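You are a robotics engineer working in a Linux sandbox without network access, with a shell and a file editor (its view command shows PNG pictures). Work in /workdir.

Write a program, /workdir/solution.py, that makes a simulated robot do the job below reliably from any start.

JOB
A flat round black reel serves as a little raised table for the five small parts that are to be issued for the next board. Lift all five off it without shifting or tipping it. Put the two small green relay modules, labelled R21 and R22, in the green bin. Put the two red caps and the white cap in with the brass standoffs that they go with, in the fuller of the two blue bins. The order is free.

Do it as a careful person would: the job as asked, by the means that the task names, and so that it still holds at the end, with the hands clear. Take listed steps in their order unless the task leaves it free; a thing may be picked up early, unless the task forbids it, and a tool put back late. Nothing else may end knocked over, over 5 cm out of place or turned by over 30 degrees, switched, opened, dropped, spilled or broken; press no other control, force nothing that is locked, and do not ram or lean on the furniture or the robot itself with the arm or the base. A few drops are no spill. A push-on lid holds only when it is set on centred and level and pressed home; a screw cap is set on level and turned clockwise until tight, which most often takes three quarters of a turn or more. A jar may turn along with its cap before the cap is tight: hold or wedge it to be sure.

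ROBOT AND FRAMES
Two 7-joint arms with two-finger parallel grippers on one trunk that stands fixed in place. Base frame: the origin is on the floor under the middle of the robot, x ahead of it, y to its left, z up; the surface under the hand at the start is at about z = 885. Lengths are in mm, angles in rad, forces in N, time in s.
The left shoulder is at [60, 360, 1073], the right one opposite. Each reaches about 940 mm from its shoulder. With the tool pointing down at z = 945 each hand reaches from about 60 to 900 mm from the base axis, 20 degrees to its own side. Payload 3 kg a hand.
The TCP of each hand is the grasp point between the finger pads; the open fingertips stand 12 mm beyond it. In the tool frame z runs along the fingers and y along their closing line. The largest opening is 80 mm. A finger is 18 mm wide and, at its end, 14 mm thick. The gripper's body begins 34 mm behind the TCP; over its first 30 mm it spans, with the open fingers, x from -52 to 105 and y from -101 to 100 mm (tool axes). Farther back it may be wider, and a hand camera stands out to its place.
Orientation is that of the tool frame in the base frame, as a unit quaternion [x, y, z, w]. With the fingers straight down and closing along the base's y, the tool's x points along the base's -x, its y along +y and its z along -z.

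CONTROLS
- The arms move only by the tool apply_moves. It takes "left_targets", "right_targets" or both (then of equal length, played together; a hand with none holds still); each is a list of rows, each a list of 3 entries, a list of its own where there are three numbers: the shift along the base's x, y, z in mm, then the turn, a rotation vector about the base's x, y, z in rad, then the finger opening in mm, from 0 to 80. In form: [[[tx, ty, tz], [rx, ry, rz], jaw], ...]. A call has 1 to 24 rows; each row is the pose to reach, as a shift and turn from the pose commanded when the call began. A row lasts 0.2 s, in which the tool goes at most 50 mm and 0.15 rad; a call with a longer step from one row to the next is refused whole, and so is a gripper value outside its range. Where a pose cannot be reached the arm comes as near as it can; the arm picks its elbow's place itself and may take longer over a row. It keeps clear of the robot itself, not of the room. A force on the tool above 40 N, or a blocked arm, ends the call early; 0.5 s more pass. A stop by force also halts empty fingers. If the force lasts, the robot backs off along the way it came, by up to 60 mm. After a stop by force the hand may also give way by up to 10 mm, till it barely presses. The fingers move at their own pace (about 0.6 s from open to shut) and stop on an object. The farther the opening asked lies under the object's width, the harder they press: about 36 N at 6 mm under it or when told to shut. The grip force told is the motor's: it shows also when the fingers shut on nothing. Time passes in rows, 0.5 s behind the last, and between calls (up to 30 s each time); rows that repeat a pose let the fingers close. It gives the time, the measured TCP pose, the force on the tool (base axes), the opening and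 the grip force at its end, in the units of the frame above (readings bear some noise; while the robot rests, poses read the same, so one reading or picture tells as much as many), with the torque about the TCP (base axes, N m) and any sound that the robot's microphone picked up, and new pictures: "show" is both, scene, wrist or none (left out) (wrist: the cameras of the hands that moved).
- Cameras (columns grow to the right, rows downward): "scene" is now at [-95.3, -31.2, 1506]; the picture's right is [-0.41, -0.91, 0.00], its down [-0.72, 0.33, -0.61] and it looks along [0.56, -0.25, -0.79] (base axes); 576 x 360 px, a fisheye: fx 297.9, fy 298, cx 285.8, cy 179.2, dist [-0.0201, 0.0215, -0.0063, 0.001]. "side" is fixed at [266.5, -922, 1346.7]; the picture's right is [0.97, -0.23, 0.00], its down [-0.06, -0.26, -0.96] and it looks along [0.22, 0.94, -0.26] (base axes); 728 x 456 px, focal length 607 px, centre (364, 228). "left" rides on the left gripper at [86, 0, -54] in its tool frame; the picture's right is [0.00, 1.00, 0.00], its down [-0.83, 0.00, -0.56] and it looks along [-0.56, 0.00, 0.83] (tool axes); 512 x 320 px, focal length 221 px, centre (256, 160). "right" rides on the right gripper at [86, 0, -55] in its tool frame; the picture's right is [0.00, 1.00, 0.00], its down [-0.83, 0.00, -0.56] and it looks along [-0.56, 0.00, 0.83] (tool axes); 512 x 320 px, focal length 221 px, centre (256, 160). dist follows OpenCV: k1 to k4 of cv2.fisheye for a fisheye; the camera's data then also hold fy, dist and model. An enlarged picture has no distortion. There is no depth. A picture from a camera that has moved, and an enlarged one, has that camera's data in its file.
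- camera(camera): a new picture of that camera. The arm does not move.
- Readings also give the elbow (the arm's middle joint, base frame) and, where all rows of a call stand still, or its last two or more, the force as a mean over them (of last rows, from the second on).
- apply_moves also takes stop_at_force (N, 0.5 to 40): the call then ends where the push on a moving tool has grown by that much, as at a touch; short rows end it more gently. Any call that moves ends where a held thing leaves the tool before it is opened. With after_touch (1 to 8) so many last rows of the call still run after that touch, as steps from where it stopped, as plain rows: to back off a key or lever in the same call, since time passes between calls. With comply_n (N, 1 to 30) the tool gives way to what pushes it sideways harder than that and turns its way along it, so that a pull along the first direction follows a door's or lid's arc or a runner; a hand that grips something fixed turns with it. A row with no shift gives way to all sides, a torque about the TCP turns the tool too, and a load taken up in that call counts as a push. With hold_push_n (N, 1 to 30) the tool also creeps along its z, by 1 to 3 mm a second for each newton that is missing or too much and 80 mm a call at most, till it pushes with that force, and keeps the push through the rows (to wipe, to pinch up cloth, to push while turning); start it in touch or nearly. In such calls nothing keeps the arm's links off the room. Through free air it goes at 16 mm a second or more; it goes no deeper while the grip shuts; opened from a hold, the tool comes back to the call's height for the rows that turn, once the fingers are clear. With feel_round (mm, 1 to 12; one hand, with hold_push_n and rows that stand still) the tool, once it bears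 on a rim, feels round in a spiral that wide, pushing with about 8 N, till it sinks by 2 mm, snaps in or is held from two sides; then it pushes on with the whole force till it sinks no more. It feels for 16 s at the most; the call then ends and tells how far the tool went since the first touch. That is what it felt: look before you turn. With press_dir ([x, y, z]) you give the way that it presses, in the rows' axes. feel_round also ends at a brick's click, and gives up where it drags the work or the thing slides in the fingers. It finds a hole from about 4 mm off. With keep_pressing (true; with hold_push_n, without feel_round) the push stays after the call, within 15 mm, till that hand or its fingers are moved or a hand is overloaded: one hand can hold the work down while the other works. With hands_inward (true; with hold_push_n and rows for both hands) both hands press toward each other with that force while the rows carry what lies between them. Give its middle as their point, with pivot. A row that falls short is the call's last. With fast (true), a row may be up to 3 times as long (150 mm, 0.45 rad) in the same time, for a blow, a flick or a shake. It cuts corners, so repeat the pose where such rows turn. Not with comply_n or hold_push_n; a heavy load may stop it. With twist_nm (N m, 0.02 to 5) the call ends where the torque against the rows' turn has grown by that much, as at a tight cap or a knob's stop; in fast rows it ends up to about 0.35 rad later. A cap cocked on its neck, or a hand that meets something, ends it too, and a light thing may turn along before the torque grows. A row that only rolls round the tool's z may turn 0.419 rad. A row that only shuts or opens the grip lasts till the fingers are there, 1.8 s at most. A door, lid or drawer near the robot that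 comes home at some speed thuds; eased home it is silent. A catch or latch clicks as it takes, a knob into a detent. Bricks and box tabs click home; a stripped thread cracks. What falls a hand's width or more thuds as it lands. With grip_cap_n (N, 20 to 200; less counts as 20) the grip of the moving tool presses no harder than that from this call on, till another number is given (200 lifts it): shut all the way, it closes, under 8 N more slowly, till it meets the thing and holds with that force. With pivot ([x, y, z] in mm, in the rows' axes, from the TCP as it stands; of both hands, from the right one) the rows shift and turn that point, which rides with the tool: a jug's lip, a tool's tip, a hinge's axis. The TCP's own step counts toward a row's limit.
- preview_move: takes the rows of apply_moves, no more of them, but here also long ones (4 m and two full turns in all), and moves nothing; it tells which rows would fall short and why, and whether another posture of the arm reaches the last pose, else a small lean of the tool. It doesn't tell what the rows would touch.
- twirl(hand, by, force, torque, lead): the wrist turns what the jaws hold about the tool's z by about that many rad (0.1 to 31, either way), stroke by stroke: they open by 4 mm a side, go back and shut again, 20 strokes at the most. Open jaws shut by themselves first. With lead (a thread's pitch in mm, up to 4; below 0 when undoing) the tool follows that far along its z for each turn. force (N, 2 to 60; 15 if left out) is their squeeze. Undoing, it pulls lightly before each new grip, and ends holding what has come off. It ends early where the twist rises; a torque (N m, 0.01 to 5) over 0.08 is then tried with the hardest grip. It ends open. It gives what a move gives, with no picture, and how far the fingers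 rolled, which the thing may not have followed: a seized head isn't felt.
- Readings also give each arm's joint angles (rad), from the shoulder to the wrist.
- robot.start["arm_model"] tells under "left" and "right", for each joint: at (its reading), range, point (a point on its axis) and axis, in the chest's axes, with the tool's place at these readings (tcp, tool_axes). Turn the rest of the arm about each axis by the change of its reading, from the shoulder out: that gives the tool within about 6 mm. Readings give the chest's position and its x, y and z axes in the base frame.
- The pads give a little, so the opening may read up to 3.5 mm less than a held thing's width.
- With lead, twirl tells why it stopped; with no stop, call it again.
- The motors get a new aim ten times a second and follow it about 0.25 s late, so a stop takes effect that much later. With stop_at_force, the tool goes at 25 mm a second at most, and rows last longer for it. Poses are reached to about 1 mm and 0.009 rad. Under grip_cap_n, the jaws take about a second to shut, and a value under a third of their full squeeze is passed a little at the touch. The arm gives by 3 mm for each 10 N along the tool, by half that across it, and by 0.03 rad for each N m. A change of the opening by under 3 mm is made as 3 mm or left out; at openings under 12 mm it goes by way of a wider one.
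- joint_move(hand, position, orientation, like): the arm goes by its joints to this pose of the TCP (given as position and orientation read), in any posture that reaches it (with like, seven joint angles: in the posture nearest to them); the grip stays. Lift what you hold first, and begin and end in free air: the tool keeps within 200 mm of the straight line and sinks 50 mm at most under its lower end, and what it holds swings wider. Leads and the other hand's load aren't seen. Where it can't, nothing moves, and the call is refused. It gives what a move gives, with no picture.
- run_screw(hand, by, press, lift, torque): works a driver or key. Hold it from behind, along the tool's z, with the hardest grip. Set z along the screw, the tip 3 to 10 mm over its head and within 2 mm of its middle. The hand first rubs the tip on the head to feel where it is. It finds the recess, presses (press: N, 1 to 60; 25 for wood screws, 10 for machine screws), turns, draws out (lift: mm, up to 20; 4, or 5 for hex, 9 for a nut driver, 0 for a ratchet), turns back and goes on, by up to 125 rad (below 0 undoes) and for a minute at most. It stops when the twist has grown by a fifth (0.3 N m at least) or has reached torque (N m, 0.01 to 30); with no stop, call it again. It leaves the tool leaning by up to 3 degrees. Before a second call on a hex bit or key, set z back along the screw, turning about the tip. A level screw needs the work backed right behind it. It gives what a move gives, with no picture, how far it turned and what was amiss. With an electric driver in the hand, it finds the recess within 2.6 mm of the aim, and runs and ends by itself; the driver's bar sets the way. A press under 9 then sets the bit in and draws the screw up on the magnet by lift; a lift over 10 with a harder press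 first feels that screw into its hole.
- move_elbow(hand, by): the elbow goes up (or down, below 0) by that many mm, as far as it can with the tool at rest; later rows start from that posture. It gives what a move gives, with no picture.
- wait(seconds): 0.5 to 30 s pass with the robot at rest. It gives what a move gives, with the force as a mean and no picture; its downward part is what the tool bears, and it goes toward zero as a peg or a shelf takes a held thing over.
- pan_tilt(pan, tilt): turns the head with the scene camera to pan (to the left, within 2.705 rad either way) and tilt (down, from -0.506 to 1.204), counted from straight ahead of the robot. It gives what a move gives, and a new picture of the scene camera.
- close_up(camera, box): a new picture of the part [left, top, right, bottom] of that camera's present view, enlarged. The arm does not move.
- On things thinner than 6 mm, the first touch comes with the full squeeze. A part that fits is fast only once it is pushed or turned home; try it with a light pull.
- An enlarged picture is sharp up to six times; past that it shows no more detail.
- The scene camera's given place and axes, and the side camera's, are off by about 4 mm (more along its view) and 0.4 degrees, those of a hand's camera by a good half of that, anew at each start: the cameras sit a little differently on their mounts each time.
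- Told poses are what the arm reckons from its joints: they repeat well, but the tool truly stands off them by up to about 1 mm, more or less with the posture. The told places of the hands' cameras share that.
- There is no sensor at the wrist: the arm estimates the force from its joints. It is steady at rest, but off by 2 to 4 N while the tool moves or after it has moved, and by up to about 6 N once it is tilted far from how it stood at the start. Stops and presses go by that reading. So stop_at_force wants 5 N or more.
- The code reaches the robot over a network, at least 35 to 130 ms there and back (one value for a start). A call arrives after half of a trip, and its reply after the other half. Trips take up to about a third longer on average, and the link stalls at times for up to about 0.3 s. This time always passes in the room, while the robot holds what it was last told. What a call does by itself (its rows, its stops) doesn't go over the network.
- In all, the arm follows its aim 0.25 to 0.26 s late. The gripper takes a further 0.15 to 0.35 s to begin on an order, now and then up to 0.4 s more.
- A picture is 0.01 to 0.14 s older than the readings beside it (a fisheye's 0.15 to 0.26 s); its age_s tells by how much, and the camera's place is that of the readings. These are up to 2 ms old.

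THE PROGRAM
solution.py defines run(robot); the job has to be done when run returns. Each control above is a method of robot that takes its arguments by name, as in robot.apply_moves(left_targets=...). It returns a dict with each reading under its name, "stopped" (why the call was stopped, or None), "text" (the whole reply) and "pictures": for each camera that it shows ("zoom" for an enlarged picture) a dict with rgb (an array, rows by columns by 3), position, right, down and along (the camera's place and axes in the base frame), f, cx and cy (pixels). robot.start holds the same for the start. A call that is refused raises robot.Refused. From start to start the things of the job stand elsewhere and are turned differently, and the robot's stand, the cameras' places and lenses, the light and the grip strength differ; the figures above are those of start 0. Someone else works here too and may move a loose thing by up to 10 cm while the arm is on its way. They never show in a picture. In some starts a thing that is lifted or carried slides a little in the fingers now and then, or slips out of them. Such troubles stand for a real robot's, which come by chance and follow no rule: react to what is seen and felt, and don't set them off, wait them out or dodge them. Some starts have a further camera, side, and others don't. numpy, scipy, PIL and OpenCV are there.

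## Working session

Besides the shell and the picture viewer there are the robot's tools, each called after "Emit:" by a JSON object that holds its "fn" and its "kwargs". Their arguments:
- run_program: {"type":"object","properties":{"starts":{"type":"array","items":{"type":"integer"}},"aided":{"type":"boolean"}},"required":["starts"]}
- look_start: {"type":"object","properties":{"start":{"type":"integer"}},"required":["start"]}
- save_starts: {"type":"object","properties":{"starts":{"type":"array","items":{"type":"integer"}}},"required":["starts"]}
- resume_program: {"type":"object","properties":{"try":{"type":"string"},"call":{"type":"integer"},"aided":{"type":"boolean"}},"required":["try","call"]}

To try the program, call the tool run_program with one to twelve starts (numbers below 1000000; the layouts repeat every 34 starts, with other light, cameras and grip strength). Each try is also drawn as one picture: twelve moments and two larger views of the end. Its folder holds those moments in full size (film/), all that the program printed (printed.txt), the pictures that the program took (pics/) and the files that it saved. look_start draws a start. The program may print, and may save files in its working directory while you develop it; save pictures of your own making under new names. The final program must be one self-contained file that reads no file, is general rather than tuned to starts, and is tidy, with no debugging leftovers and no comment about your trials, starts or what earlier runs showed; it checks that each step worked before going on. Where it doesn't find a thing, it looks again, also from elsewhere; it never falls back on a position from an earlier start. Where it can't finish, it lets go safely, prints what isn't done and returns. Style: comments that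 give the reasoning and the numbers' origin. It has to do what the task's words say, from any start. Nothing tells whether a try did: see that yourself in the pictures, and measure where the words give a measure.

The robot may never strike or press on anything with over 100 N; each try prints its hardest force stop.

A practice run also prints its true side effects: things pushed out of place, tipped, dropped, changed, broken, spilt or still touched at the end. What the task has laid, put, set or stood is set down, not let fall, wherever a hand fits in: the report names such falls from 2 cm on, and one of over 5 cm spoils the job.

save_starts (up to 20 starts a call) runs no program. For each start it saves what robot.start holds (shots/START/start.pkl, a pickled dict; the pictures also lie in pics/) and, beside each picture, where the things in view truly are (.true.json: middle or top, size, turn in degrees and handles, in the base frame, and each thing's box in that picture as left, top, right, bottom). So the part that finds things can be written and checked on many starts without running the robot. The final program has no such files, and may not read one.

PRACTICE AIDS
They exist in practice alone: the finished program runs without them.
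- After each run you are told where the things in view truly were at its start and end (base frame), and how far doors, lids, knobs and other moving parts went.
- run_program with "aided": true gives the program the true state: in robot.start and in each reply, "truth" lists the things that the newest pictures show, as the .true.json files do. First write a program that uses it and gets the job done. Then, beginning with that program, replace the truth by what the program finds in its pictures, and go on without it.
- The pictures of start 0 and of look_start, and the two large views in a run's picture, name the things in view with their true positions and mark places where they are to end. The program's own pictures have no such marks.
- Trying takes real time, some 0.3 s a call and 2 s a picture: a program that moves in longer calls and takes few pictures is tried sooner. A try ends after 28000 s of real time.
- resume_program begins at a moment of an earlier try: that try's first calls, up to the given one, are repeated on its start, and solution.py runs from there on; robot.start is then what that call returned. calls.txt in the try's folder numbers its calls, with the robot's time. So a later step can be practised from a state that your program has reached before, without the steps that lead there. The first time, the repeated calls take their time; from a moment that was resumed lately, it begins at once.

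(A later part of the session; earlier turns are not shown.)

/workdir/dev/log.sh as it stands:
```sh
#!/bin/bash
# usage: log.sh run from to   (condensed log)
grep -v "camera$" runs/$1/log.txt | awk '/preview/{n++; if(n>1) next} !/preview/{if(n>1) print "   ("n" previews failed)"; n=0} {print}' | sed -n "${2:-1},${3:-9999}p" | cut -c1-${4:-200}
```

Emit:
{"fn": "run_program", "kwargs": {"starts": [102,103,104,105,106,107,110,111,112,114], "aided": true}}

```text
start 102: the program ran to its end; ended at 281 s after 154 calls; force stops 0; side effects: none; picture: runs/023_start102/film.png
truly, at the start (base frame, mm): relay module middle [405.0, -53.0, 977.0], turned -90.0 degrees; green pass bin top [326.0, 60.0, 888.0], turned -95.0 degrees; relay module middle [405.0, -147.0, 977.0], turned -90.0 degrees; red dust cap middle [325.0, -40.0, 974.0], turned -90.0 degrees; main standoff bin top [861.0, -114.0, 916.0], turned -90.0 degrees; white dust cap middle [300.0, -100.0, 974.0], turned -90.0 degrees; red dust cap middle [325.0, -160.0, 974.0], turned -90.0 degrees; component reel middle [370.0, -100.0, 958.0], turned -90.0 degrees; green pass bin middle [326.0, 59.0, 907.0], turned -95.0 degrees; amber standoff driver middle [573.0, -270.0, 913.0], turned -180.0 degrees; steel screw middle [589.0, -9.0, 891.0], turned -53.0 degrees; freshly soldered board middle [590.0, 200.0, 890.0], turned -90.0 degrees; front left spare board standoff middle [634.0, -503.0, 917.0], turned to 0.0 degrees (shut 0.0, open 1440.0); flux cleaner pot middle [370.0, -100.0, 918.0], turned -90.0 degrees; steel screw middle [588.0, -45.0, 891.0], turned -41.0 degrees; grey screw dish middle [612.0, -30.0, 892.0], turned -90.0 degrees
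truly, at the end (base frame, mm): relay module middle [325.0, 39.0, 901.0], turned 85.0 degrees; green pass bin top [326.0, 60.0, 888.0], turned -95.0 degrees; relay module middle [328.0, 99.0, 900.0], turned 175.0 degrees; red dust cap middle [897.0, -61.0, 925.0], turned -25.0 degrees; main standoff bin top [861.0, -114.0, 916.0], turned -90.0 degrees; white dust cap middle [867.0, -108.0, 945.0], turned -89.0 degrees; red dust cap middle [839.0, -138.0, 939.0], turned -75.0 degrees; component reel middle [370.0, -100.0, 958.0], turned -90.0 degrees; route card middle [520.0, 650.0, 886.0], turned -90.0 degrees; orange driver cord middle [557.0, -739.0, 892.0]; front right spare board standoff middle [631.0, -657.0, 917.0], turned to 0.0 degrees (shut 0.0, open 1440.0)
truly, parts that move: front left spare board standoff turns from 0 (shut) to 1440 (open) degrees: 0 at the start, 0 to 0 on the way, 0 at the end; left edge near spare board standoff turns from 0 (shut) to 1440 (open) degrees: 1440 at the start, 1440 to 1440 on the way, 1440 at the end; left edge far spare board standoff turns from 0 (shut) to 1440 (open) degrees: 1440 at the start, 1440 to 1440 on the way, 1440 at the end; driver spindle slides from 0 (shut) to 8 (open) mm: -0 at the start, -0 to -0 on the way, -0 at the end; second row middle spare board standoff turns from 0 (shut) to 1440 (open) degrees: 1440 at the start, 1440 to 1440 on the way, 1440 at the end; hexagon socket turns from 0 (shut) to 360 (open) degrees: 0 at the start, 0 to 0 on the way, 0 at the end; third row right spare board standoff turns from 0 (shut) to 1440 (open) degrees: 1440 at the start, 1440 to 1440 on the way, 1440 at the end; front right spare board standoff turns from 0 (shut) to 1440 (open) degrees: 0 at the start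, 0 to 0 on the way, 0 at the end
Done: all five parts were seen in their bins.

start 103: the program ran to its end; ended at 328 s after 172 calls; force stops 0; side effects: none; picture: runs/023_start103/film.png
truly, at the start (base frame, mm): relay module middle [405.0, -103.0, 977.0], turned -90.0 degrees; green pass bin top [425.0, 55.0, 888.0], turned 71.0 degrees; relay module middle [405.0, -197.0, 977.0], turned -90.0 degrees; red dust cap middle [325.0, -90.0, 974.0], turned -90.0 degrees; main standoff bin top [861.0, -164.0, 916.0], turned -90.0 degrees; white dust cap middle [300.0, -150.0, 974.0], turned -90.0 degrees; red dust cap middle [325.0, -210.0, 974.0], turned -90.0 degrees; component reel middle [370.0, -150.0, 958.0], turned -90.0 degrees; freshly soldered board middle [590.0, 150.0, 890.0], turned -90.0 degrees; bowl controller plug middle [886.0, 340.0, 1100.0], turned -90.0 degrees; front left spare board standoff middle [634.0, -553.0, 917.0], turned to 0.0 degrees (shut 0.0, open 1440.0); amber standoff driver middle [573.0, -320.0, 913.0], turned -180.0 degrees; feed rate dial middle [741.0, 342.0, 928.0], turned to -45.0 degrees (shut -45.0, open 45.0); bowl controller cord middle [860.0, 365.0, 1027.0]; steel screw middle [657.0, -59.0, 891.0], turned -5.0 degrees; steel screw middle [635.0, -59.0, 891.0], turned -29.0 degrees
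truly, at the end (base frame, mm): relay module middle [411.0, 22.0, 900.0], turned -19.0 degrees; green pass bin top [425.0, 55.0, 888.0], turned 71.0 degrees; relay module middle [430.0, 72.0, 900.0], turned 161.0 degrees; red dust cap middle [881.0, -116.0, 928.0], turned -66.0 degrees; main standoff bin top [861.0, -164.0, 916.0], turned -90.0 degrees; white dust cap middle [895.0, -173.0, 939.0], turned -100.0 degrees; red dust cap middle [834.0, -123.0, 932.0], turned -143.0 degrees; component reel middle [370.0, -150.0, 958.0], turned -90.0 degrees; route card middle [520.0, 600.0, 886.0], turned -90.0 degrees; orange driver cord middle [557.0, -789.0, 892.0]; front right spare board standoff middle [631.0, -707.0, 917.0], turned to 0.0 degrees (shut 0.0, open 1440.0)
truly, parts that move: front left spare board standoff turns from 0 (shut) to 1440 (open) degrees: 0 at the start, 0 to 0 on the way, 0 at the end; feed rate dial turns from -45 (shut) to 45 (open) degrees: -45 at the start, -45 to -45 on the way, -45 at the end; second row left spare board standoff turns from 0 (shut) to 1440 (open) degrees: 1440 at the start, 1440 to 1440 on the way, 1440 at the end; second row middle spare board standoff turns from 0 (shut) to 1440 (open) degrees: 1440 at the start, 1440 to 1440 on the way, 1440 at the end; left edge near spare board standoff turns from 0 (shut) to 1440 (open) degrees: 1440 at the start, 1440 to 1440 on the way, 1440 at the end; third row left spare board standoff turns from 0 (shut) to 1440 (open) degrees: 1440 at the start, 1440 to 1440 on the way, 1440 at the end; front right spare board standoff turns from 0 (shut) to 1440 (open) degrees: 0 at the start, 0 to 0 on the way, 0 at the end; driver spindle slides from 0 (shut) to 8 (open) mm: -0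 at the start, -0 to -0 on the way, -0 at the end
Trying again: the arm fell short of its aim.
Done: all five parts were seen in their bins.

start 104: the program ran to its end; ended at 285 s after 166 calls; force stops 0; side effects: none; picture: runs/023_start104/film.png
truly, at the start (base frame, mm): relay module middle [405.0, -53.0, 977.0], turned -90.0 degrees; green pass bin top [304.0, 224.0, 888.0], turned -108.0 degrees; relay module middle [405.0, -147.0, 977.0], turned -90.0 degrees; red dust cap middle [325.0, -40.0, 974.0], turned -90.0 degrees; main standoff bin top [861.0, -114.0, 916.0], turned -90.0 degrees; white dust cap middle [300.0, -100.0, 974.0], turned -90.0 degrees; red dust cap middle [325.0, -160.0, 974.0], turned -90.0 degrees; component reel middle [370.0, -100.0, 958.0], turned -90.0 degrees; freshly soldered board middle [590.0, 200.0, 890.0], turned -90.0 degrees; bowl controller plug middle [886.0, 390.0, 1100.0], turned -90.0 degrees; amber standoff driver middle [573.0, -270.0, 913.0], turned 180.0 degrees; driver spindle middle [555.0, -156.0, 916.0], slid to -0.0 (shut 0.0, open 8.0); hexagon socket middle [555.0, -131.0, 916.0], turned to 0.0 degrees (shut 0.0, open 360.0); bowl controller cord middle [860.0, 415.0, 1027.0]; feed rate dial middle [741.0, 392.0, 928.0], turned to -45.0 degrees (shut -45.0, open 45.0); steel screw middle [478.0, -45.0, 891.0], turned -17.0 degrees
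truly, at the end (base frame, mm): relay module middle [315.0, 263.0, 900.0], turned 162.0 degrees; green pass bin top [304.0, 224.0, 888.0], turned -108.0 degrees; relay module middle [296.0, 196.0, 900.0], turned -18.0 degrees; red dust cap middle [898.0, -139.0, 945.0], turned -92.0 degrees; main standoff bin top [861.0, -114.0, 916.0], turned -90.0 degrees; white dust cap middle [859.0, -94.0, 939.0], turned -83.0 degrees; red dust cap middle [870.0, -76.0, 932.0], turned -85.0 degrees; component reel middle [370.0, -100.0, 958.0], turned -90.0 degrees; route card middle [520.0, 650.0, 886.0], turned -90.0 degrees; orange driver cord middle [557.0, -739.0, 892.0]; front right spare board standoff middle [631.0, -658.0, 917.0], turned to 0.0 degrees (shut 0.0, open 1440.0)
truly, parts that move: driver spindle slides from 0 (shut) to 8 (open) mm: -0 at the start, -0 to -0 on the way, -0 at the end; hexagon socket turns from 0 (shut) to 360 (open) degrees: 0 at the start, 0 to 0 on the way, 0 at the end; feed rate dial turns from -45 (shut) to 45 (open) degrees: -45 at the start, -45 to -45 on the way, -45 at the end; front right spare board standoff turns from 0 (shut) to 1440 (open) degrees: 0 at the start, 0 to 0 on the way, 0 at the end
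Trying again: the white cap is not where it was.
Done: all five parts were seen in their bins.

start 105: the program ran to its end; ended at 271 s after 155 calls; force stops 0; side effects: none; picture: runs/023_start105/film.png
truly, at the start (base frame, mm): relay module middle [355.0, -3.0, 977.0], turned -90.0 degrees; green pass bin top [247.0, 164.0, 888.0], turned -28.0 degrees; relay module middle [355.0, -97.0, 977.0], turned -90.0 degrees; red dust cap middle [275.0, 10.0, 974.0], turned -90.0 degrees; main standoff bin top [811.0, -64.0, 916.0], turned -90.0 degrees; white dust cap middle [250.0, -50.0, 974.0], turned -90.0 degrees; red dust cap middle [275.0, -110.0, 974.0], turned -90.0 degrees; component reel middle [320.0, -50.0, 958.0], turned -90.0 degrees; amber standoff driver middle [523.0, -220.0, 913.0], turned 180.0 degrees; driver spindle middle [505.0, -106.0, 916.0], slid to -0.0 (shut 0.0, open 8.0); hexagon socket middle [505.0, -81.0, 916.0], turned to 0.0 degrees (shut 0.0, open 360.0); steel screw middle [465.0, 41.0, 891.0], turned -5.0 degrees; steel screw middle [443.0, 41.0, 891.0], turned -29.0 degrees; steel screw middle [422.0, 41.0, 891.0], turned -53.0 degrees; grey screw dish middle [445.0, 20.0, 892.0], turned -90.0 degrees; brass standoff middle [669.0, -68.0, 925.0], turned 65.0 degrees
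truly, at the end (base frame, mm): relay module middle [211.0, 181.0, 900.0], turned -118.0 degrees; green pass bin top [247.0, 164.0, 888.0], turned -28.0 degrees; relay module middle [274.0, 153.0, 900.0], turned 62.0 degrees; red dust cap middle [833.0, -4.0, 925.0], turned -7.0 degrees; main standoff bin top [811.0, -64.0, 916.0], turned -90.0 degrees; white dust cap middle [785.0, -89.0, 939.0], turned -69.0 degrees; red dust cap middle [810.0, -3.0, 925.0], turned 169.0 degrees; component reel middle [320.0, -50.0, 958.0], turned -90.0 degrees; route card middle [470.0, 700.0, 886.0], turned -90.0 degrees; orange driver cord middle [507.0, -689.0, 892.0]; front right spare board standoff middle [581.0, -608.0, 917.0], turned to 0.0 degrees (shut 0.0, open 1440.0); antistatic brush middle [490.0, 480.0, 902.0], turned -80.0 degrees; ink pad middle [590.0, 610.0, 893.0], turned -90.0 degrees; rubber stamp middle [600.0, 740.0, 924.0], turned -90.0 degrees; conveyor main switch middle [691.0, 620.0, 975.0], turned to 45.0 degrees (shut -45.0, open 45.0); second row right spare board standoff middle [634.0, -606.0, 914.0], turned to 1440.0 degrees (shut 0.0, open 1440.0)
truly, parts that move: driver spindle slides from 0 (shut) to 8 (open) mm: -0 at the start, -0 to -0 on the way, -0 at the end; hexagon socket turns from 0 (shut) to 360 (open) degrees: 0 at the start, 0 to 0 on the way, 0 at the end; front right spare board standoff turns from 0 (shut) to 1440 (open) degrees: 0 at the start, 0 to 0 on the way, 0 at the end; second row middle spare board standoff turns from 0 (shut) to 1440 (open) degrees: 1440 at the start, 1440 to 1440 on the way, 1440 at the end; conveyor main switch turns from -45 (shut) to 45 (open) degrees: 45 at the start, 45 to 45 on the way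, 45 at the end; second row right spare board standoff turns from 0 (shut) to 1440 (open) degrees: 1440 at the start, 1440 to 1440 on the way, 1440 at the end
Done: all five parts were seen in their bins.

start 106: the program ran to its end; ended at 431 s after 245 calls; force stops 0; side effects: module was dropped, not set down; relay module was let fall 20 cm into its place; picture: runs/023_start106/film.png
truly, at the start (base frame, mm): relay module middle [405.0, -53.0, 977.0], turned -90.0 degrees; green pass bin top [305.0, 128.0, 888.0], turned 18.0 degrees; relay module middle [405.0, -147.0, 977.0], turned -90.0 degrees; red dust cap middle [325.0, -40.0, 974.0], turned -90.0 degrees; main standoff bin top [861.0, -114.0, 916.0], turned -90.0 degrees; white dust cap middle [300.0, -100.0, 974.0], turned -90.0 degrees; red dust cap middle [325.0, -160.0, 974.0], turned -90.0 degrees; component reel middle [370.0, -100.0, 958.0], turned -90.0 degrees; steel screw middle [596.0, -9.0, 891.0], turned -53.0 degrees; freshly soldered board middle [590.0, 200.0, 890.0], turned -90.0 degrees; steel screw middle [617.0, -9.0, 891.0], turned -29.0 degrees; steel screw middle [639.0, -9.0, 891.0], turned -5.0 degrees; grey screw dish middle [619.0, -30.0, 892.0], turned -90.0 degrees; steel screw middle [595.0, -45.0, 891.0], turned -41.0 degrees; steel screw middle [616.0, -45.0, 891.0], turned -17.0 degrees; steel screw middle [638.0, -46.0, 891.0], turned 7.0 degrees
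truly, at the end (base frame, mm): relay module middle [298.0, 126.0, 900.0], turned -70.0 degrees; green pass bin top [306.0, 126.0, 888.0], turned 18.0 degrees; relay module middle [341.0, 139.0, 901.0], turned 107.0 degrees; red dust cap middle [860.0, -80.0, 936.0], turned -58.0 degrees; white dust cap middle [898.0, -55.0, 925.0], turned -20.0 degrees; red dust cap middle [898.0, -136.0, 945.0], turned -89.0 degrees; component reel middle [370.0, -100.0, 958.0], turned -90.0 degrees; route card middle [520.0, 650.0, 886.0], turned -90.0 degrees; orange driver cord middle [557.0, -739.0, 892.0]; front right spare board standoff middle [631.0, -657.0, 917.0], turned to 0.0 degrees (shut 0.0, open 1440.0)
truly, parts that move: front left spare board standoff turns from 0 (shut) to 1440 (open) degrees: 0 at the start, 0 to 0 on the way, 0 at the end; left edge near spare board standoff turns from 0 (shut) to 1440 (open) degrees: 1440 at the start, 1440 to 1440 on the way, 1440 at the end; second row left spare board standoff turns from 0 (shut) to 1440 (open) degrees: 1440 at the start, 1440 to 1440 on the way, 1440 at the end; left edge far spare board standoff turns from 0 (shut) to 1440 (open) degrees: 1440 at the start, 1440 to 1440 on the way, 1440 at the end; third row left spare board standoff turns from 0 (shut) to 1440 (open) degrees: 1440 at the start, 1440 to 1440 on the way, 1440 at the end; driver spindle slides from 0 (shut) to 8 (open) mm: -0 at the start, -0 to -0 on the way, -0 at the end; second row middle spare board standoff turns from 0 (shut) to 1440 (open) degrees: 1440 at the start, 1440 to 1440 on the way, 1440 at the end; front right spare board standoff turns from 0 (shut) to 1440 (open) degrees: 0 at the start, 0 to 0 on the way, 0 at the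 end
Trying again: the module slipped out of the fingers.
Not done: 0 of 1 white cap(s) seen in the blue bin.

start 107: the program ran to its end; ended at 285 s after 162 calls; force stops 0; side effects: none; picture: runs/023_start107/film.png
truly, at the start (base frame, mm): relay module middle [355.0, -103.0, 977.0], turned -90.0 degrees; green pass bin top [303.0, 156.0, 888.0], turned 173.0 degrees; relay module middle [355.0, -197.0, 977.0], turned -90.0 degrees; red dust cap middle [275.0, -90.0, 974.0], turned -90.0 degrees; main standoff bin top [811.0, -164.0, 916.0], turned -90.0 degrees; white dust cap middle [250.0, -150.0, 974.0], turned -90.0 degrees; red dust cap middle [275.0, -210.0, 974.0], turned -90.0 degrees; component reel middle [320.0, -150.0, 958.0], turned -90.0 degrees; amber standoff driver middle [523.0, -320.0, 913.0], turned 180.0 degrees; driver spindle middle [505.0, -206.0, 916.0], slid to -0.0 (shut 0.0, open 8.0); bowl controller plug middle [836.0, 340.0, 1100.0], turned -90.0 degrees; hexagon socket middle [505.0, -181.0, 916.0], turned to 0.0 degrees (shut 0.0, open 360.0); freshly soldered board middle [540.0, 150.0, 890.0], turned -90.0 degrees; flux cleaner pot middle [320.0, -150.0, 918.0], turned -90.0 degrees; front left spare board standoff middle [584.0, -553.0, 917.0], turned to 0.0 degrees (shut 0.0, open 1440.0); bowl controller cord middle [810.0, 365.0, 1027.0]
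truly, at the end (base frame, mm): relay module middle [338.0, 151.0, 900.0], turned -97.0 degrees; green pass bin top [303.0, 156.0, 888.0], turned 173.0 degrees; relay module middle [278.0, 159.0, 900.0], turned -97.0 degrees; red dust cap middle [830.0, -148.0, 936.0], turned -112.0 degrees; white dust cap middle [792.0, -136.0, 942.0], turned -81.0 degrees; red dust cap middle [810.0, -125.0, 933.0], turned 18.0 degrees; component reel middle [320.0, -150.0, 958.0], turned -90.0 degrees; route card middle [470.0, 600.0, 886.0], turned -90.0 degrees; front right spare board standoff middle [581.0, -708.0, 917.0], turned to 0.0 degrees (shut 0.0, open 1440.0); orange driver cord middle [507.0, -789.0, 892.0]; front left spare board standoff middle [584.0, -553.0, 917.0], turned to 0.0 degrees (shut 0.0, open 1440.0); rubber stamp middle [600.0, 640.0, 924.0], turned -90.0 degrees; second row middle spare board standoff middle [611.0, -636.0, 914.0], turned to 1440.0 degrees (shut 0.0, open 1440.0); second row right spare board standoff middle [634.0, -706.0, 914.0], turned to 1440.0 degrees (shut 0.0, open 1440.0); ink pad middle [590.0, 510.0, 893.0], turned -90.0 degrees
truly, parts that move: driver spindle slides from 0 (shut) to 8 (open) mm: -0 at the start, -0 to -0 on the way, -0 at the end; hexagon socket turns from 0 (shut) to 360 (open) degrees: 0 at the start, 0 to 0 on the way, 0 at the end; front left spare board standoff turns from 0 (shut) to 1440 (open) degrees: 0 at the start, 0 to 0 on the way, 0 at the end; second row left spare board standoff turns from 0 (shut) to 1440 (open) degrees: 1440 at the start, 1440 to 1440 on the way, 1440 at the end; left edge near spare board standoff turns from 0 (shut) to 1440 (open) degrees: 1440 at the start, 1440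 to 1440 on the way, 1440 at the end; front right spare board standoff turns from 0 (shut) to 1440 (open) degrees: 0 at the start, 0 to 0 on the way, 0 at the end; second row middle spare board standoff turns from 0 (shut) to 1440 (open) degrees: 1440 at the start, 1440 to 1440 on the way, 1440 at the end; feed rate dial turns from -45 (shut) to 45 (open) degrees: -45 at the start, -45 to -45 on the way, -45 at the end
Trying again: the white cap is not where it was.
Done: all five parts were seen in their bins.

start 110: the program ran to its end; ended at 266 s after 153 calls; force stops 0; side effects: none; picture: runs/023_start110/film.png
truly, at the start (base frame, mm): relay module middle [355.0, -53.0, 977.0], turned -90.0 degrees; green pass bin top [257.0, 238.0, 888.0], turned -157.0 degrees; relay module middle [355.0, -147.0, 977.0], turned -90.0 degrees; red dust cap middle [275.0, -40.0, 974.0], turned -90.0 degrees; main standoff bin top [811.0, -114.0, 916.0], turned -90.0 degrees; white dust cap middle [250.0, -100.0, 974.0], turned -90.0 degrees; red dust cap middle [275.0, -160.0, 974.0], turned -90.0 degrees; component reel middle [320.0, -100.0, 958.0], turned -90.0 degrees; steel screw middle [487.0, 35.0, 891.0], turned -53.0 degrees; steel screw middle [508.0, 35.0, 891.0], turned -29.0 degrees; steel screw middle [530.0, 35.0, 891.0], turned -5.0 degrees; grey screw dish middle [510.0, 14.0, 892.0], turned -90.0 degrees; steel screw middle [486.0, -1.0, 891.0], turned -41.0 degrees; steel screw middle [507.0, -1.0, 891.0], turned -17.0 degrees; steel screw middle [529.0, -2.0, 891.0], turned 7.0 degrees; amber standoff driver middle [523.0, -270.0, 913.0], turned 180.0 degrees
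truly, at the end (base frame, mm): relay module middle [231.0, 225.0, 900.0], turned -68.0 degrees; green pass bin top [257.0, 238.0, 888.0], turned -157.0 degrees; relay module middle [290.0, 251.0, 900.0], turned -67.0 degrees; red dust cap middle [811.0, -74.0, 932.0], turned -69.0 degrees; white dust cap middle [787.0, -146.0, 940.0], turned -95.0 degrees; red dust cap middle [847.0, -60.0, 925.0], turned -95.0 degrees; component reel middle [320.0, -100.0, 958.0], turned -90.0 degrees; route card middle [470.0, 650.0, 886.0], turned -90.0 degrees; orange driver cord middle [507.0, -739.0, 892.0]; front right spare board standoff middle [581.0, -658.0, 917.0], turned to 0.0 degrees (shut 0.0, open 1440.0); rubber stamp middle [600.0, 690.0, 924.0], turned -90.0 degrees; antistatic brush middle [490.0, 430.0, 902.0], turned -80.0 degrees; ink pad middle [590.0, 560.0, 893.0], turned -90.0 degrees; front left spare board standoff middle [584.0, -503.0, 917.0], turned to 0.0 degrees (shut 0.0, open 1440.0); second row right spare board standoff middle [634.0, -656.0, 914.0], turned to 1440.0 degrees (shut 0.0, open 1440.0)
truly, parts that move: driver spindle slides from 0 (shut) to 8 (open) mm: -0 at the start, -0 to -0 on the way, -0 at the end; hexagon socket turns from 0 (shut) to 360 (open) degrees: 0 at the start, 0 to 0 on the way, 0 at the end; front right spare board standoff turns from 0 (shut) to 1440 (open) degrees: 0 at the start, 0 to 0 on the way, 0 at the end; second row middle spare board standoff turns from 0 (shut) to 1440 (open) degrees: 1440 at the start, 1440 to 1440 on the way, 1440 at the end; front left spare board standoff turns from 0 (shut) to 1440 (open) degrees: 0 at the start, 0 to 0 on the way, 0 at the end; feed rate dial turns from -45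 (shut) to 45 (open) degrees: -45 at the start, -45 to -45 on the way, -45 at the end; second row left spare board standoff turns from 0 (shut) to 1440 (open) degrees: 1440 at the start, 1440 to 1440 on the way, 1440 at the end; second row right spare board standoff turns from 0 (shut) to 1440 (open) degrees: 1440 at the start, 1440 to 1440 on the way, 1440 at the end
Done: all five parts were seen in their bins.

start 111: the program ran to its end; ended at 293 s after 163 calls; force stops 0; side effects: none; picture: runs/023_start111/film.png
truly, at the start (base frame, mm): relay module middle [405.0, -53.0, 977.0], turned -90.0 degrees; green pass bin top [397.0, 265.0, 888.0], turned -172.0 degrees; relay module middle [405.0, -147.0, 977.0], turned -90.0 degrees; red dust cap middle [325.0, -40.0, 974.0], turned -90.0 degrees; main standoff bin top [861.0, -114.0, 916.0], turned -90.0 degrees; white dust cap middle [300.0, -100.0, 974.0], turned -90.0 degrees; red dust cap middle [325.0, -160.0, 974.0], turned -90.0 degrees; component reel middle [370.0, -100.0, 958.0], turned -90.0 degrees; amber standoff driver middle [573.0, -270.0, 913.0], turned 180.0 degrees; freshly soldered board middle [590.0, 200.0, 890.0], turned -90.0 degrees; steel screw middle [544.0, -9.0, 891.0], turned -5.0 degrees; left edge near spare board standoff middle [726.0, -442.0, 914.0], turned to 1440.0 degrees (shut 0.0, open 1440.0); steel screw middle [522.0, -9.0, 891.0], turned -29.0 degrees; driver spindle middle [555.0, -156.0, 916.0], slid to -0.0 (shut 0.0, open 8.0); steel screw middle [501.0, -9.0, 891.0], turned -53.0 degrees; front left spare board standoff middle [634.0, -503.0, 917.0], turned to 0.0 degrees (shut 0.0, open 1440.0)
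truly, at the end (base frame, mm): relay module middle [431.0, 269.0, 900.0], turned -82.0 degrees; green pass bin top [397.0, 265.0, 888.0], turned -172.0 degrees; relay module middle [368.0, 260.0, 900.0], turned -82.0 degrees; red dust cap middle [882.0, -100.0, 938.0], turned -59.0 degrees; main standoff bin top [861.0, -114.0, 916.0], turned -90.0 degrees; white dust cap middle [861.0, -78.0, 931.0], turned -87.0 degrees; red dust cap middle [898.0, -144.0, 941.0], turned -83.0 degrees; component reel middle [370.0, -100.0, 958.0], turned -90.0 degrees; route card middle [520.0, 650.0, 886.0], turned -90.0 degrees; orange driver cord middle [557.0, -739.0, 892.0]; front right spare board standoff middle [631.0, -658.0, 917.0], turned to 0.0 degrees (shut 0.0, open 1440.0)
truly, parts that move: left edge near spare board standoff turns from 0 (shut) to 1440 (open) degrees: 1440 at the start, 1440 to 1440 on the way, 1440 at the end; driver spindle slides from 0 (shut) to 8 (open) mm: -0 at the start, -0 to -0 on the way, -0 at the end; front left spare board standoff turns from 0 (shut) to 1440 (open) degrees: 0 at the start, 0 to 0 on the way, 0 at the end; second row left spare board standoff turns from 0 (shut) to 1440 (open) degrees: 1440 at the start, 1440 to 1440 on the way, 1440 at the end; left edge far spare board standoff turns from 0 (shut) to 1440 (open) degrees: 1440 at the start, 1440 to 1440 on the way, 1440 at the end; hexagon socket turns from 0 (shut) to 360 (open) degrees: 0 at the start, 0 to 0 on the way, 0 at the end; front right spare board standoff turns from 0 (shut) to 1440 (open) degrees: 0 at the start, 0 to 0 on the way, 0 at the end; feed rate dial turns from -45 (shut) to 45 (open) degrees: -45 at the start, -45 to -45 on the way, -45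 at the end
Trying again: the white cap is not where it was.
Done: all five parts were seen in their bins.

start 112: the program ran to its end; ended at 293 s after 165 calls; force stops 0; side effects: none; picture: runs/023_start112/film.png
truly, at the start (base frame, mm): relay module middle [405.0, -103.0, 977.0], turned -90.0 degrees; green pass bin top [402.0, 194.0, 888.0], turned 173.0 degrees; relay module middle [405.0, -197.0, 977.0], turned -90.0 degrees; red dust cap middle [325.0, -90.0, 974.0], turned -90.0 degrees; main standoff bin top [861.0, -164.0, 916.0], turned -90.0 degrees; white dust cap middle [300.0, -150.0, 974.0], turned -90.0 degrees; red dust cap middle [325.0, -210.0, 974.0], turned -90.0 degrees; component reel middle [370.0, -150.0, 958.0], turned -90.0 degrees; amber standoff driver middle [573.0, -320.0, 913.0], turned -180.0 degrees; freshly soldered board middle [590.0, 150.0, 890.0], turned -90.0 degrees; driver spindle middle [555.0, -205.0, 916.0], slid to -0.0 (shut 0.0, open 8.0); flux cleaner pot middle [370.0, -150.0, 918.0], turned -90.0 degrees; hexagon socket middle [555.0, -181.0, 916.0], turned to 0.0 degrees (shut 0.0, open 360.0); bowl controller plug middle [886.0, 340.0, 1100.0], turned -90.0 degrees; green pass bin middle [401.0, 194.0, 907.0], turned 173.0 degrees; steel screw middle [503.0, -95.0, 891.0], turned -17.0 degrees
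truly, at the end (base frame, mm): relay module middle [374.0, 198.0, 900.0], turned -98.0 degrees; green pass bin top [402.0, 194.0, 888.0], turned 173.0 degrees; relay module middle [435.0, 190.0, 900.0], turned -97.0 degrees; red dust cap middle [883.0, -105.0, 925.0], turned -9.0 degrees; white dust cap middle [898.0, -190.0, 944.0], turned 14.0 degrees; red dust cap middle [861.0, -123.0, 932.0], turned -88.0 degrees; component reel middle [370.0, -150.0, 958.0], turned -90.0 degrees; route card middle [520.0, 600.0, 886.0], turned -90.0 degrees; orange driver cord middle [557.0, -789.0, 892.0]; front right spare board standoff middle [631.0, -707.0, 917.0], turned to 0.0 degrees (shut 0.0, open 1440.0)
truly, parts that move: driver spindle slides from 0 (shut) to 8 (open) mm: -0 at the start, -0 to -0 on the way, -0 at the end; hexagon socket turns from 0 (shut) to 360 (open) degrees: 0 at the start, 0 to 0 on the way, 0 at the end; front right spare board standoff turns from 0 (shut) to 1440 (open) degrees: 0 at the start, 0 to 0 on the way, 0 at the end; feed rate dial turns from -45 (shut) to 45 (open) degrees: -45 at the start, -45 to -45 on the way, -45 at the end
Trying again: the white cap is not where it was.
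Done: all five parts were seen in their bins.

start 114: the program ran to its end; ended at 256 s after 153 calls; force stops 0; side effects: none; picture: runs/023_start114/film.png
truly, at the start (base frame, mm): relay module middle [455.0, -103.0, 977.0], turned -90.0 degrees; green pass bin top [413.0, 134.0, 888.0], turned 0.0 degrees; relay module middle [455.0, -197.0, 977.0], turned -90.0 degrees; red dust cap middle [375.0, -90.0, 974.0], turned -90.0 degrees; main standoff bin top [911.0, -164.0, 916.0], turned -90.0 degrees; white dust cap middle [350.0, -150.0, 974.0], turned -90.0 degrees; red dust cap middle [375.0, -210.0, 974.0], turned -90.0 degrees; component reel middle [420.0, -150.0, 958.0], turned -90.0 degrees; amber standoff driver middle [623.0, -320.0, 913.0], turned 180.0 degrees; green pass bin middle [415.0, 134.0, 907.0], turned 0.0 degrees; freshly soldered board middle [640.0, 150.0, 890.0], turned -90.0 degrees; flux cleaner pot middle [420.0, -150.0, 918.0], turned -90.0 degrees; driver spindle middle [605.0, -206.0, 916.0], slid to -0.0 (shut 0.0, open 8.0); hexagon socket middle [605.0, -181.0, 916.0], turned to 0.0 degrees (shut 0.0, open 360.0); grey screw dish middle [665.0, -80.0, 892.0], turned -90.0 degrees; front left spare board standoff middle [684.0, -553.0, 917.0], turned to 0.0 degrees (shut 0.0, open 1440.0)
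truly, at the end (base frame, mm): relay module middle [378.0, 134.0, 900.0], turned -91.0 degrees; green pass bin top [413.0, 134.0, 888.0], turned 0.0 degrees; relay module middle [437.0, 133.0, 900.0], turned -90.0 degrees; red dust cap middle [914.0, -187.0, 946.0], turned -95.0 degrees; main standoff bin top [911.0, -164.0, 916.0], turned -90.0 degrees; white dust cap middle [888.0, -193.0, 939.0], turned -93.0 degrees; red dust cap middle [910.0, -125.0, 931.0], turned -82.0 degrees; component reel middle [420.0, -150.0, 958.0], turned -90.0 degrees; route card middle [570.0, 600.0, 886.0], turned -90.0 degrees
truly, parts that move: driver spindle slides from 0 (shut) to 8 (open) mm: -0 at the start, -0 to -0 on the way, -0 at the end; hexagon socket turns from 0 (shut) to 360 (open) degrees: 0 at the start, 0 to 0 on the way, 0 at the end; front left spare board standoff turns from 0 (shut) to 1440 (open) degrees: 0 at the start, 0 to 0 on the way, 0 at the end; left edge near spare board standoff turns from 0 (shut) to 1440 (open) degrees: 1440 at the start, 1440 to 1440 on the way, 1440 at the end; feed rate dial turns from -45 (shut) to 45 (open) degrees: -45 at the start, -45 to -45 on the way, -45 at the end
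Done: all five parts were seen in their bins.
```

```bash
cd /workdir && dev/log.sh 023_start106 14 100 230 | head -100; echo; grep -n -B12 -A6 "fell short" runs/023_start103/log.txt | cut -c1-220
```

```text
    find_fixtures [blue bin] -> [<blue bin [743.7, -109.1, 913.0] y-90 t0 s0.89> <blue bin [863.9, -112.6, 913.0] y-90 t0 s0.71>] 
#22 39s r [309, -66, 1075] w=80.0 
#24 41s r [358, -94, 1092] w=80.0 
    fit [] -> <reel [371.2, -99.0, 964.6] y-0 t0 s0.84> 
    find_parts [module] -> [<module [406.2, -52.1, 976.4] y-90 t0 s0.79> <module [406.5, -145.9, 976.4] y-90 t0 s0.77>] 
    find_parts [red cap] -> [<red cap [326.4, -159.4, 973.6] y5 t0 s1.00> <red cap [325.9, -39.0, 973.6] y2 t0 s1.00>] 
    find_parts [white cap] -> [<white cap [300.7, -99.5, 973.6] y6 t0 s0.96>] 
    plan [] -> <grip w15.2 [14.0, 3.1, 16.6] c0.0 y180> (29.9s)
#27 60s r [409, -66, 1042] w=27.4 
#28 62s r [409, -66, 1013] w=27.4 
    fit [] -> <module [405.8, -52.1, 976.4] y-90 t0 s0.82> 
#30 65s r [409, -66, 982] w=27.4 
    fit [] -> <module [405.4, -51.3, 976.4] y-90 t0 s0.74> 
#32 67s r [409, -66, 982] w=14.2 
#33 68s r [408, -65, 1001] w=14.2  ('mod', 404, -52, 996, -90, 0)
    spots [module] -> [[6.54 right [274.0, 103.0, 905.0]] [6.48 right [328.0, 120.0, 905.0]]] 
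#35 72s r [274, 102, 959] w=13.8  ('mod', 270, 106, 930, -75, 59)
    fit [] -> <green bin [305.4, 128.3, 885.0] y18 t0 s1.00> 
#37 74s r [276, 105, 958] w=13.6  ('gbin', 306, 129, 907, 18, 0) ('mod', 271, 108, 928, -71, 59)
#38 75s r [276, 104, 957] w=13.6 stopped in row 3 (right hand): the force on the tool changed by as much as was asked; the commanded pose now l ('mod', 270, 110, 930, -71, 51)
#39 76s r [276, 103, 960] w=13.6  ('mod', 269, 109, 932, -72, 51)
#41 78s r [282, 194, 1132] w=13.6  ('mod', 278, 194, 1103, -72, 65)
    find_fixtures [green bin] -> [<green bin [306.2, 128.2, 885.0] y18 t0 s0.98>] 
    spots [module] -> [[6.48 right [330.0, 121.0, 905.0]] [4.52 right [266.0, 130.0, 905.0]]] 
#44 82s r [330, 121, 960] w=13.6  ('mod', 324, 127, 932, -72, 51)
    fit [] -> <green bin [305.1, 127.8, 885.0] y18 t0 s0.81> 
#46 84s r [329, 122, 954] w=13.6  ('mod', 323, 127, 927, -72, 51)
#47 85s r [329, 121, 954] w=13.6 stopped in row 3 (right hand): the force on the tool changed by as much as was asked; the commanded pose now l ('mod', 323, 128, 926, -71, 50)
#48 86s r [328, 120, 960] w=13.6  ('mod', 322, 127, 932, -71, 50)
#50 88s r [284, 196, 1133] w=0.0 stopped in row 8 (right hand): the held thing left the tool; the commanded pose is now the measured one ('gbin', 307, 127, 907, 18, 0) ('mod', 300, 126, 910, -77, 4)
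!!! Trying again: the module slipped out of the fingers.
#52 92s r [350, -34, 1074] w=79.6 
#54 94s r [367, -85, 1093] w=79.6 
    fit [] -> <reel [371.0, -99.7, 964.6] y-3 t0 s0.96> 
    find_parts [module] -> [<module [406.3, -146.4, 976.4] y-90 t0 s0.82>] 
#57 98s r [382, -135, 1088] w=79.6 
#59 101s r [338, 2, 1040] w=79.6 
#62 107s r [335, -104, 1086] w=79.6 
#63 108s r [335, -109, 1088] w=79.6 
#65 112s r [474, -74, 1040] w=79.6 
    find_parts [module] -> [<module [406.2, -147.1, 978.2] y-90 t1 s0.71>] 
    find_parts [red cap] -> [<red cap [325.9, -40.0, 973.6] y1 t0 s1.00> <red cap [326.1, -159.6, 973.6] y-1 t0 s0.95>] 
    find_parts [white cap] -> [<white cap [300.8, -100.2, 973.6] y4 t0 s0.79>] 
#68 122s r [374, 145, 1041] w=79.6 
#70 125s r [320, 132, 1042] w=79.6 
    fit [] -> <green bin [305.7, 125.7, 885.0] y18 t0 s0.98> 
    find_parts [module green] -> [<module [298.8, 126.2, 899.8] y-70 t0 s0.83>] 
    plan [] -> <grip w15.2 [14.0, 3.1, 16.6] c0.0 y180> (21.4s)
#73 138s r [409, -160, 1041] w=27.6 
#74 140s r [410, -160, 1013] w=27.6 
    fit [] -> <module [405.8, -145.9, 976.4] y-90 t0 s0.90> 
#76 143s r [409, -160, 981] w=27.6 
    fit [] -> <module [405.6, -145.6, 976.4] y-90 t0 s0.87> 
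#78 145s r [409, -160, 981] w=14.2 
#79 146s r [409, -160, 1002] w=14.2  ('mod', 405, -147, 997, -90, 1)
    spots [module] -> [[-1.13 right [334.0, 149.0, 911.0]] [-1.80 right [349.0, 122.0, 917.0]]] 
#81 152s r [357, 53, 1062] w=14.2  ('mod', 351, 41, 1058, 46, 0)
#82 157s r [333, 150, 966] w=14.2  ('mod', 341, 139, 961, 108, 0)
    fit [] -> <green bin [305.1, 126.7, 885.0] y18 t0 s0.93> 
#84 158s r [333, 151, 961] w=14.2  ('mod', 341, 140, 957, 108, 0)
#85 161s r [334, 151, 910] w=14.2  ('mod', 341, 139, 905, 108, 0)
#86 163s r [334, 150, 910] w=21.2  ('mod', 341, 139, 901, 107, 2)
#87 164s r [333, 150, 925] w=21.2 
#88 165s r [334, 150, 965] w=21.2 
#90 169s r [290, 57, 1040] w=80.0 
#92 171s r [303, 112, 1043] w=80.0 
    fit [] -> <green bin [305.2, 127.5, 885.0] y18 t0 s0.98> 
    find_parts [module green] -> [<module [298.6, 127.9, 899.8] y-69 t0 s0.84> <module [340.0, 140.3, 899.8] y107 t0 s0.80>] 
#95 178s r [323, -308, 1157] w=80.0 
#96 182s r [340, -648, 1250] w=80.0 
#97 188s r [340, -648, 1250] w=80.0 JOINT [-0.054, -0.59, -0.534, 2.086, -0.29, 1.578, -0.515] 
#99 193s r [314, -240, 1122] w=80.0 
#100 196s r [304, -85, 1074] w=80.0 
#102 198s r [358, -97, 1093] w=80.0 
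    fit [] -> <reel [370.7, -98.7, 964.6] y-3 t0 s0.96> 
    find_parts [module] -> [] 
    find_parts [red cap] -> [<red cap [326.1, -158.9, 973.6] y3 t0 s1.00> <red cap [325.6, -38.9, 973.6] y-4 t0 s1.00>] 
    find_parts [white cap] -> [<white cap [300.0, -99.2, 973.6] y-2 t0 s0.91>] 
    plan [] -> <grip w18.0 [-0.0, -0.0, 15.5] c0.0 y177> (5.7s)
#105 205s r [325, -159, 1040] w=29.6 
#106 208s r [326, -159, 1012] w=29.6 
    fit [] -> <red cap [325.4, -159.1, 973.6] y8 t0 s1.00> 
#108 210s r [326, -159, 980] w=29.6 
    fit [] -> <red cap [324.4, -159.5, 973.6] y-0 t0 s0.91> 
#110 212s r [326, -159, 980] w=16.6  ('red', 325, -159, 974, -90, 0)
#111 213s r [325, -159, 1000] w=16.6  ('red', 324, -159, 994, -91, 0)
    spots [red cap] -> [[4.00 right [888.0, -138.0, 944.0]] [3.90 right [864.0, -108.0, 935.0]]] 

172-#137 259s r [298, -151, 982] w=16.8 
173-#138 260s r [299, -151, 1002] w=16.8  ('wht', 300, -151, 994, -90, 0)
174-    spots [white cap] -> [[4.03 right [887.0, -169.0, 938.0]] [3.99 right [875.0, -159.0, 938.0]]] 
175-#140 267s r [888, -168, 992] w=16.8  ('wht', 893, -170, 987, -97, 37)
176-#141 268s r [886, -169, 993] w=16.8  ('wht', 892, -170, 987, -97, 37)
177-#142 camera
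178-    fit [] -> <blue bin [863.7, -163.0, 913.0] y-90 t0 s0.81> 
179-#143 270s r [888, -170, 988] w=16.8  ('wht', 894, -172, 983, -97, 37)
180-#144 273s r [888, -168, 953] w=16.8 stopped in row 12 (right hand): the force on the tool changed by as much as was asked; the commanded pose now  ('red', 834, -123, 933, -143, 76) ('wht', 894, -170, 947, -97, 37)
181-#145 274s r [887, -168, 953] w=23.8  ('red', 834, -123, 932, -143, 77) ('wht', 895, -173, 939, -101, 29)
182-#146 275s r [887, -168, 968] w=23.8  ('bbin', 861, -166, 935, -90, 0) ('red', 881, -116, 928, -66, 27) ('wht', 895, -173, 939, -100, 29)
183-#147 276s r [888, -169, 1002] w=23.8 
184:!!! Trying again: the arm fell short of its aim.
185-#148 preview right hand would fall short: row 1 (row 1: joint 1 at its end (1 is at the shoulder); short by 20.0 mm and 0.0 rad; another posture of the arm reaches the last pose)
186-#149 278s r [886, -170, 1013] w=80.1 
187-#150 284s r [340, -648, 1250] w=80.1 JOINT [-0.326, -0.522, -0.349, 2.093, -0.171, 1.545, -0.627] 
188-#152 289s r [320, -196, 1101] w=80.1 
189-#153 291s r [317, -109, 1074] w=80.1 
190-#154 camera
```

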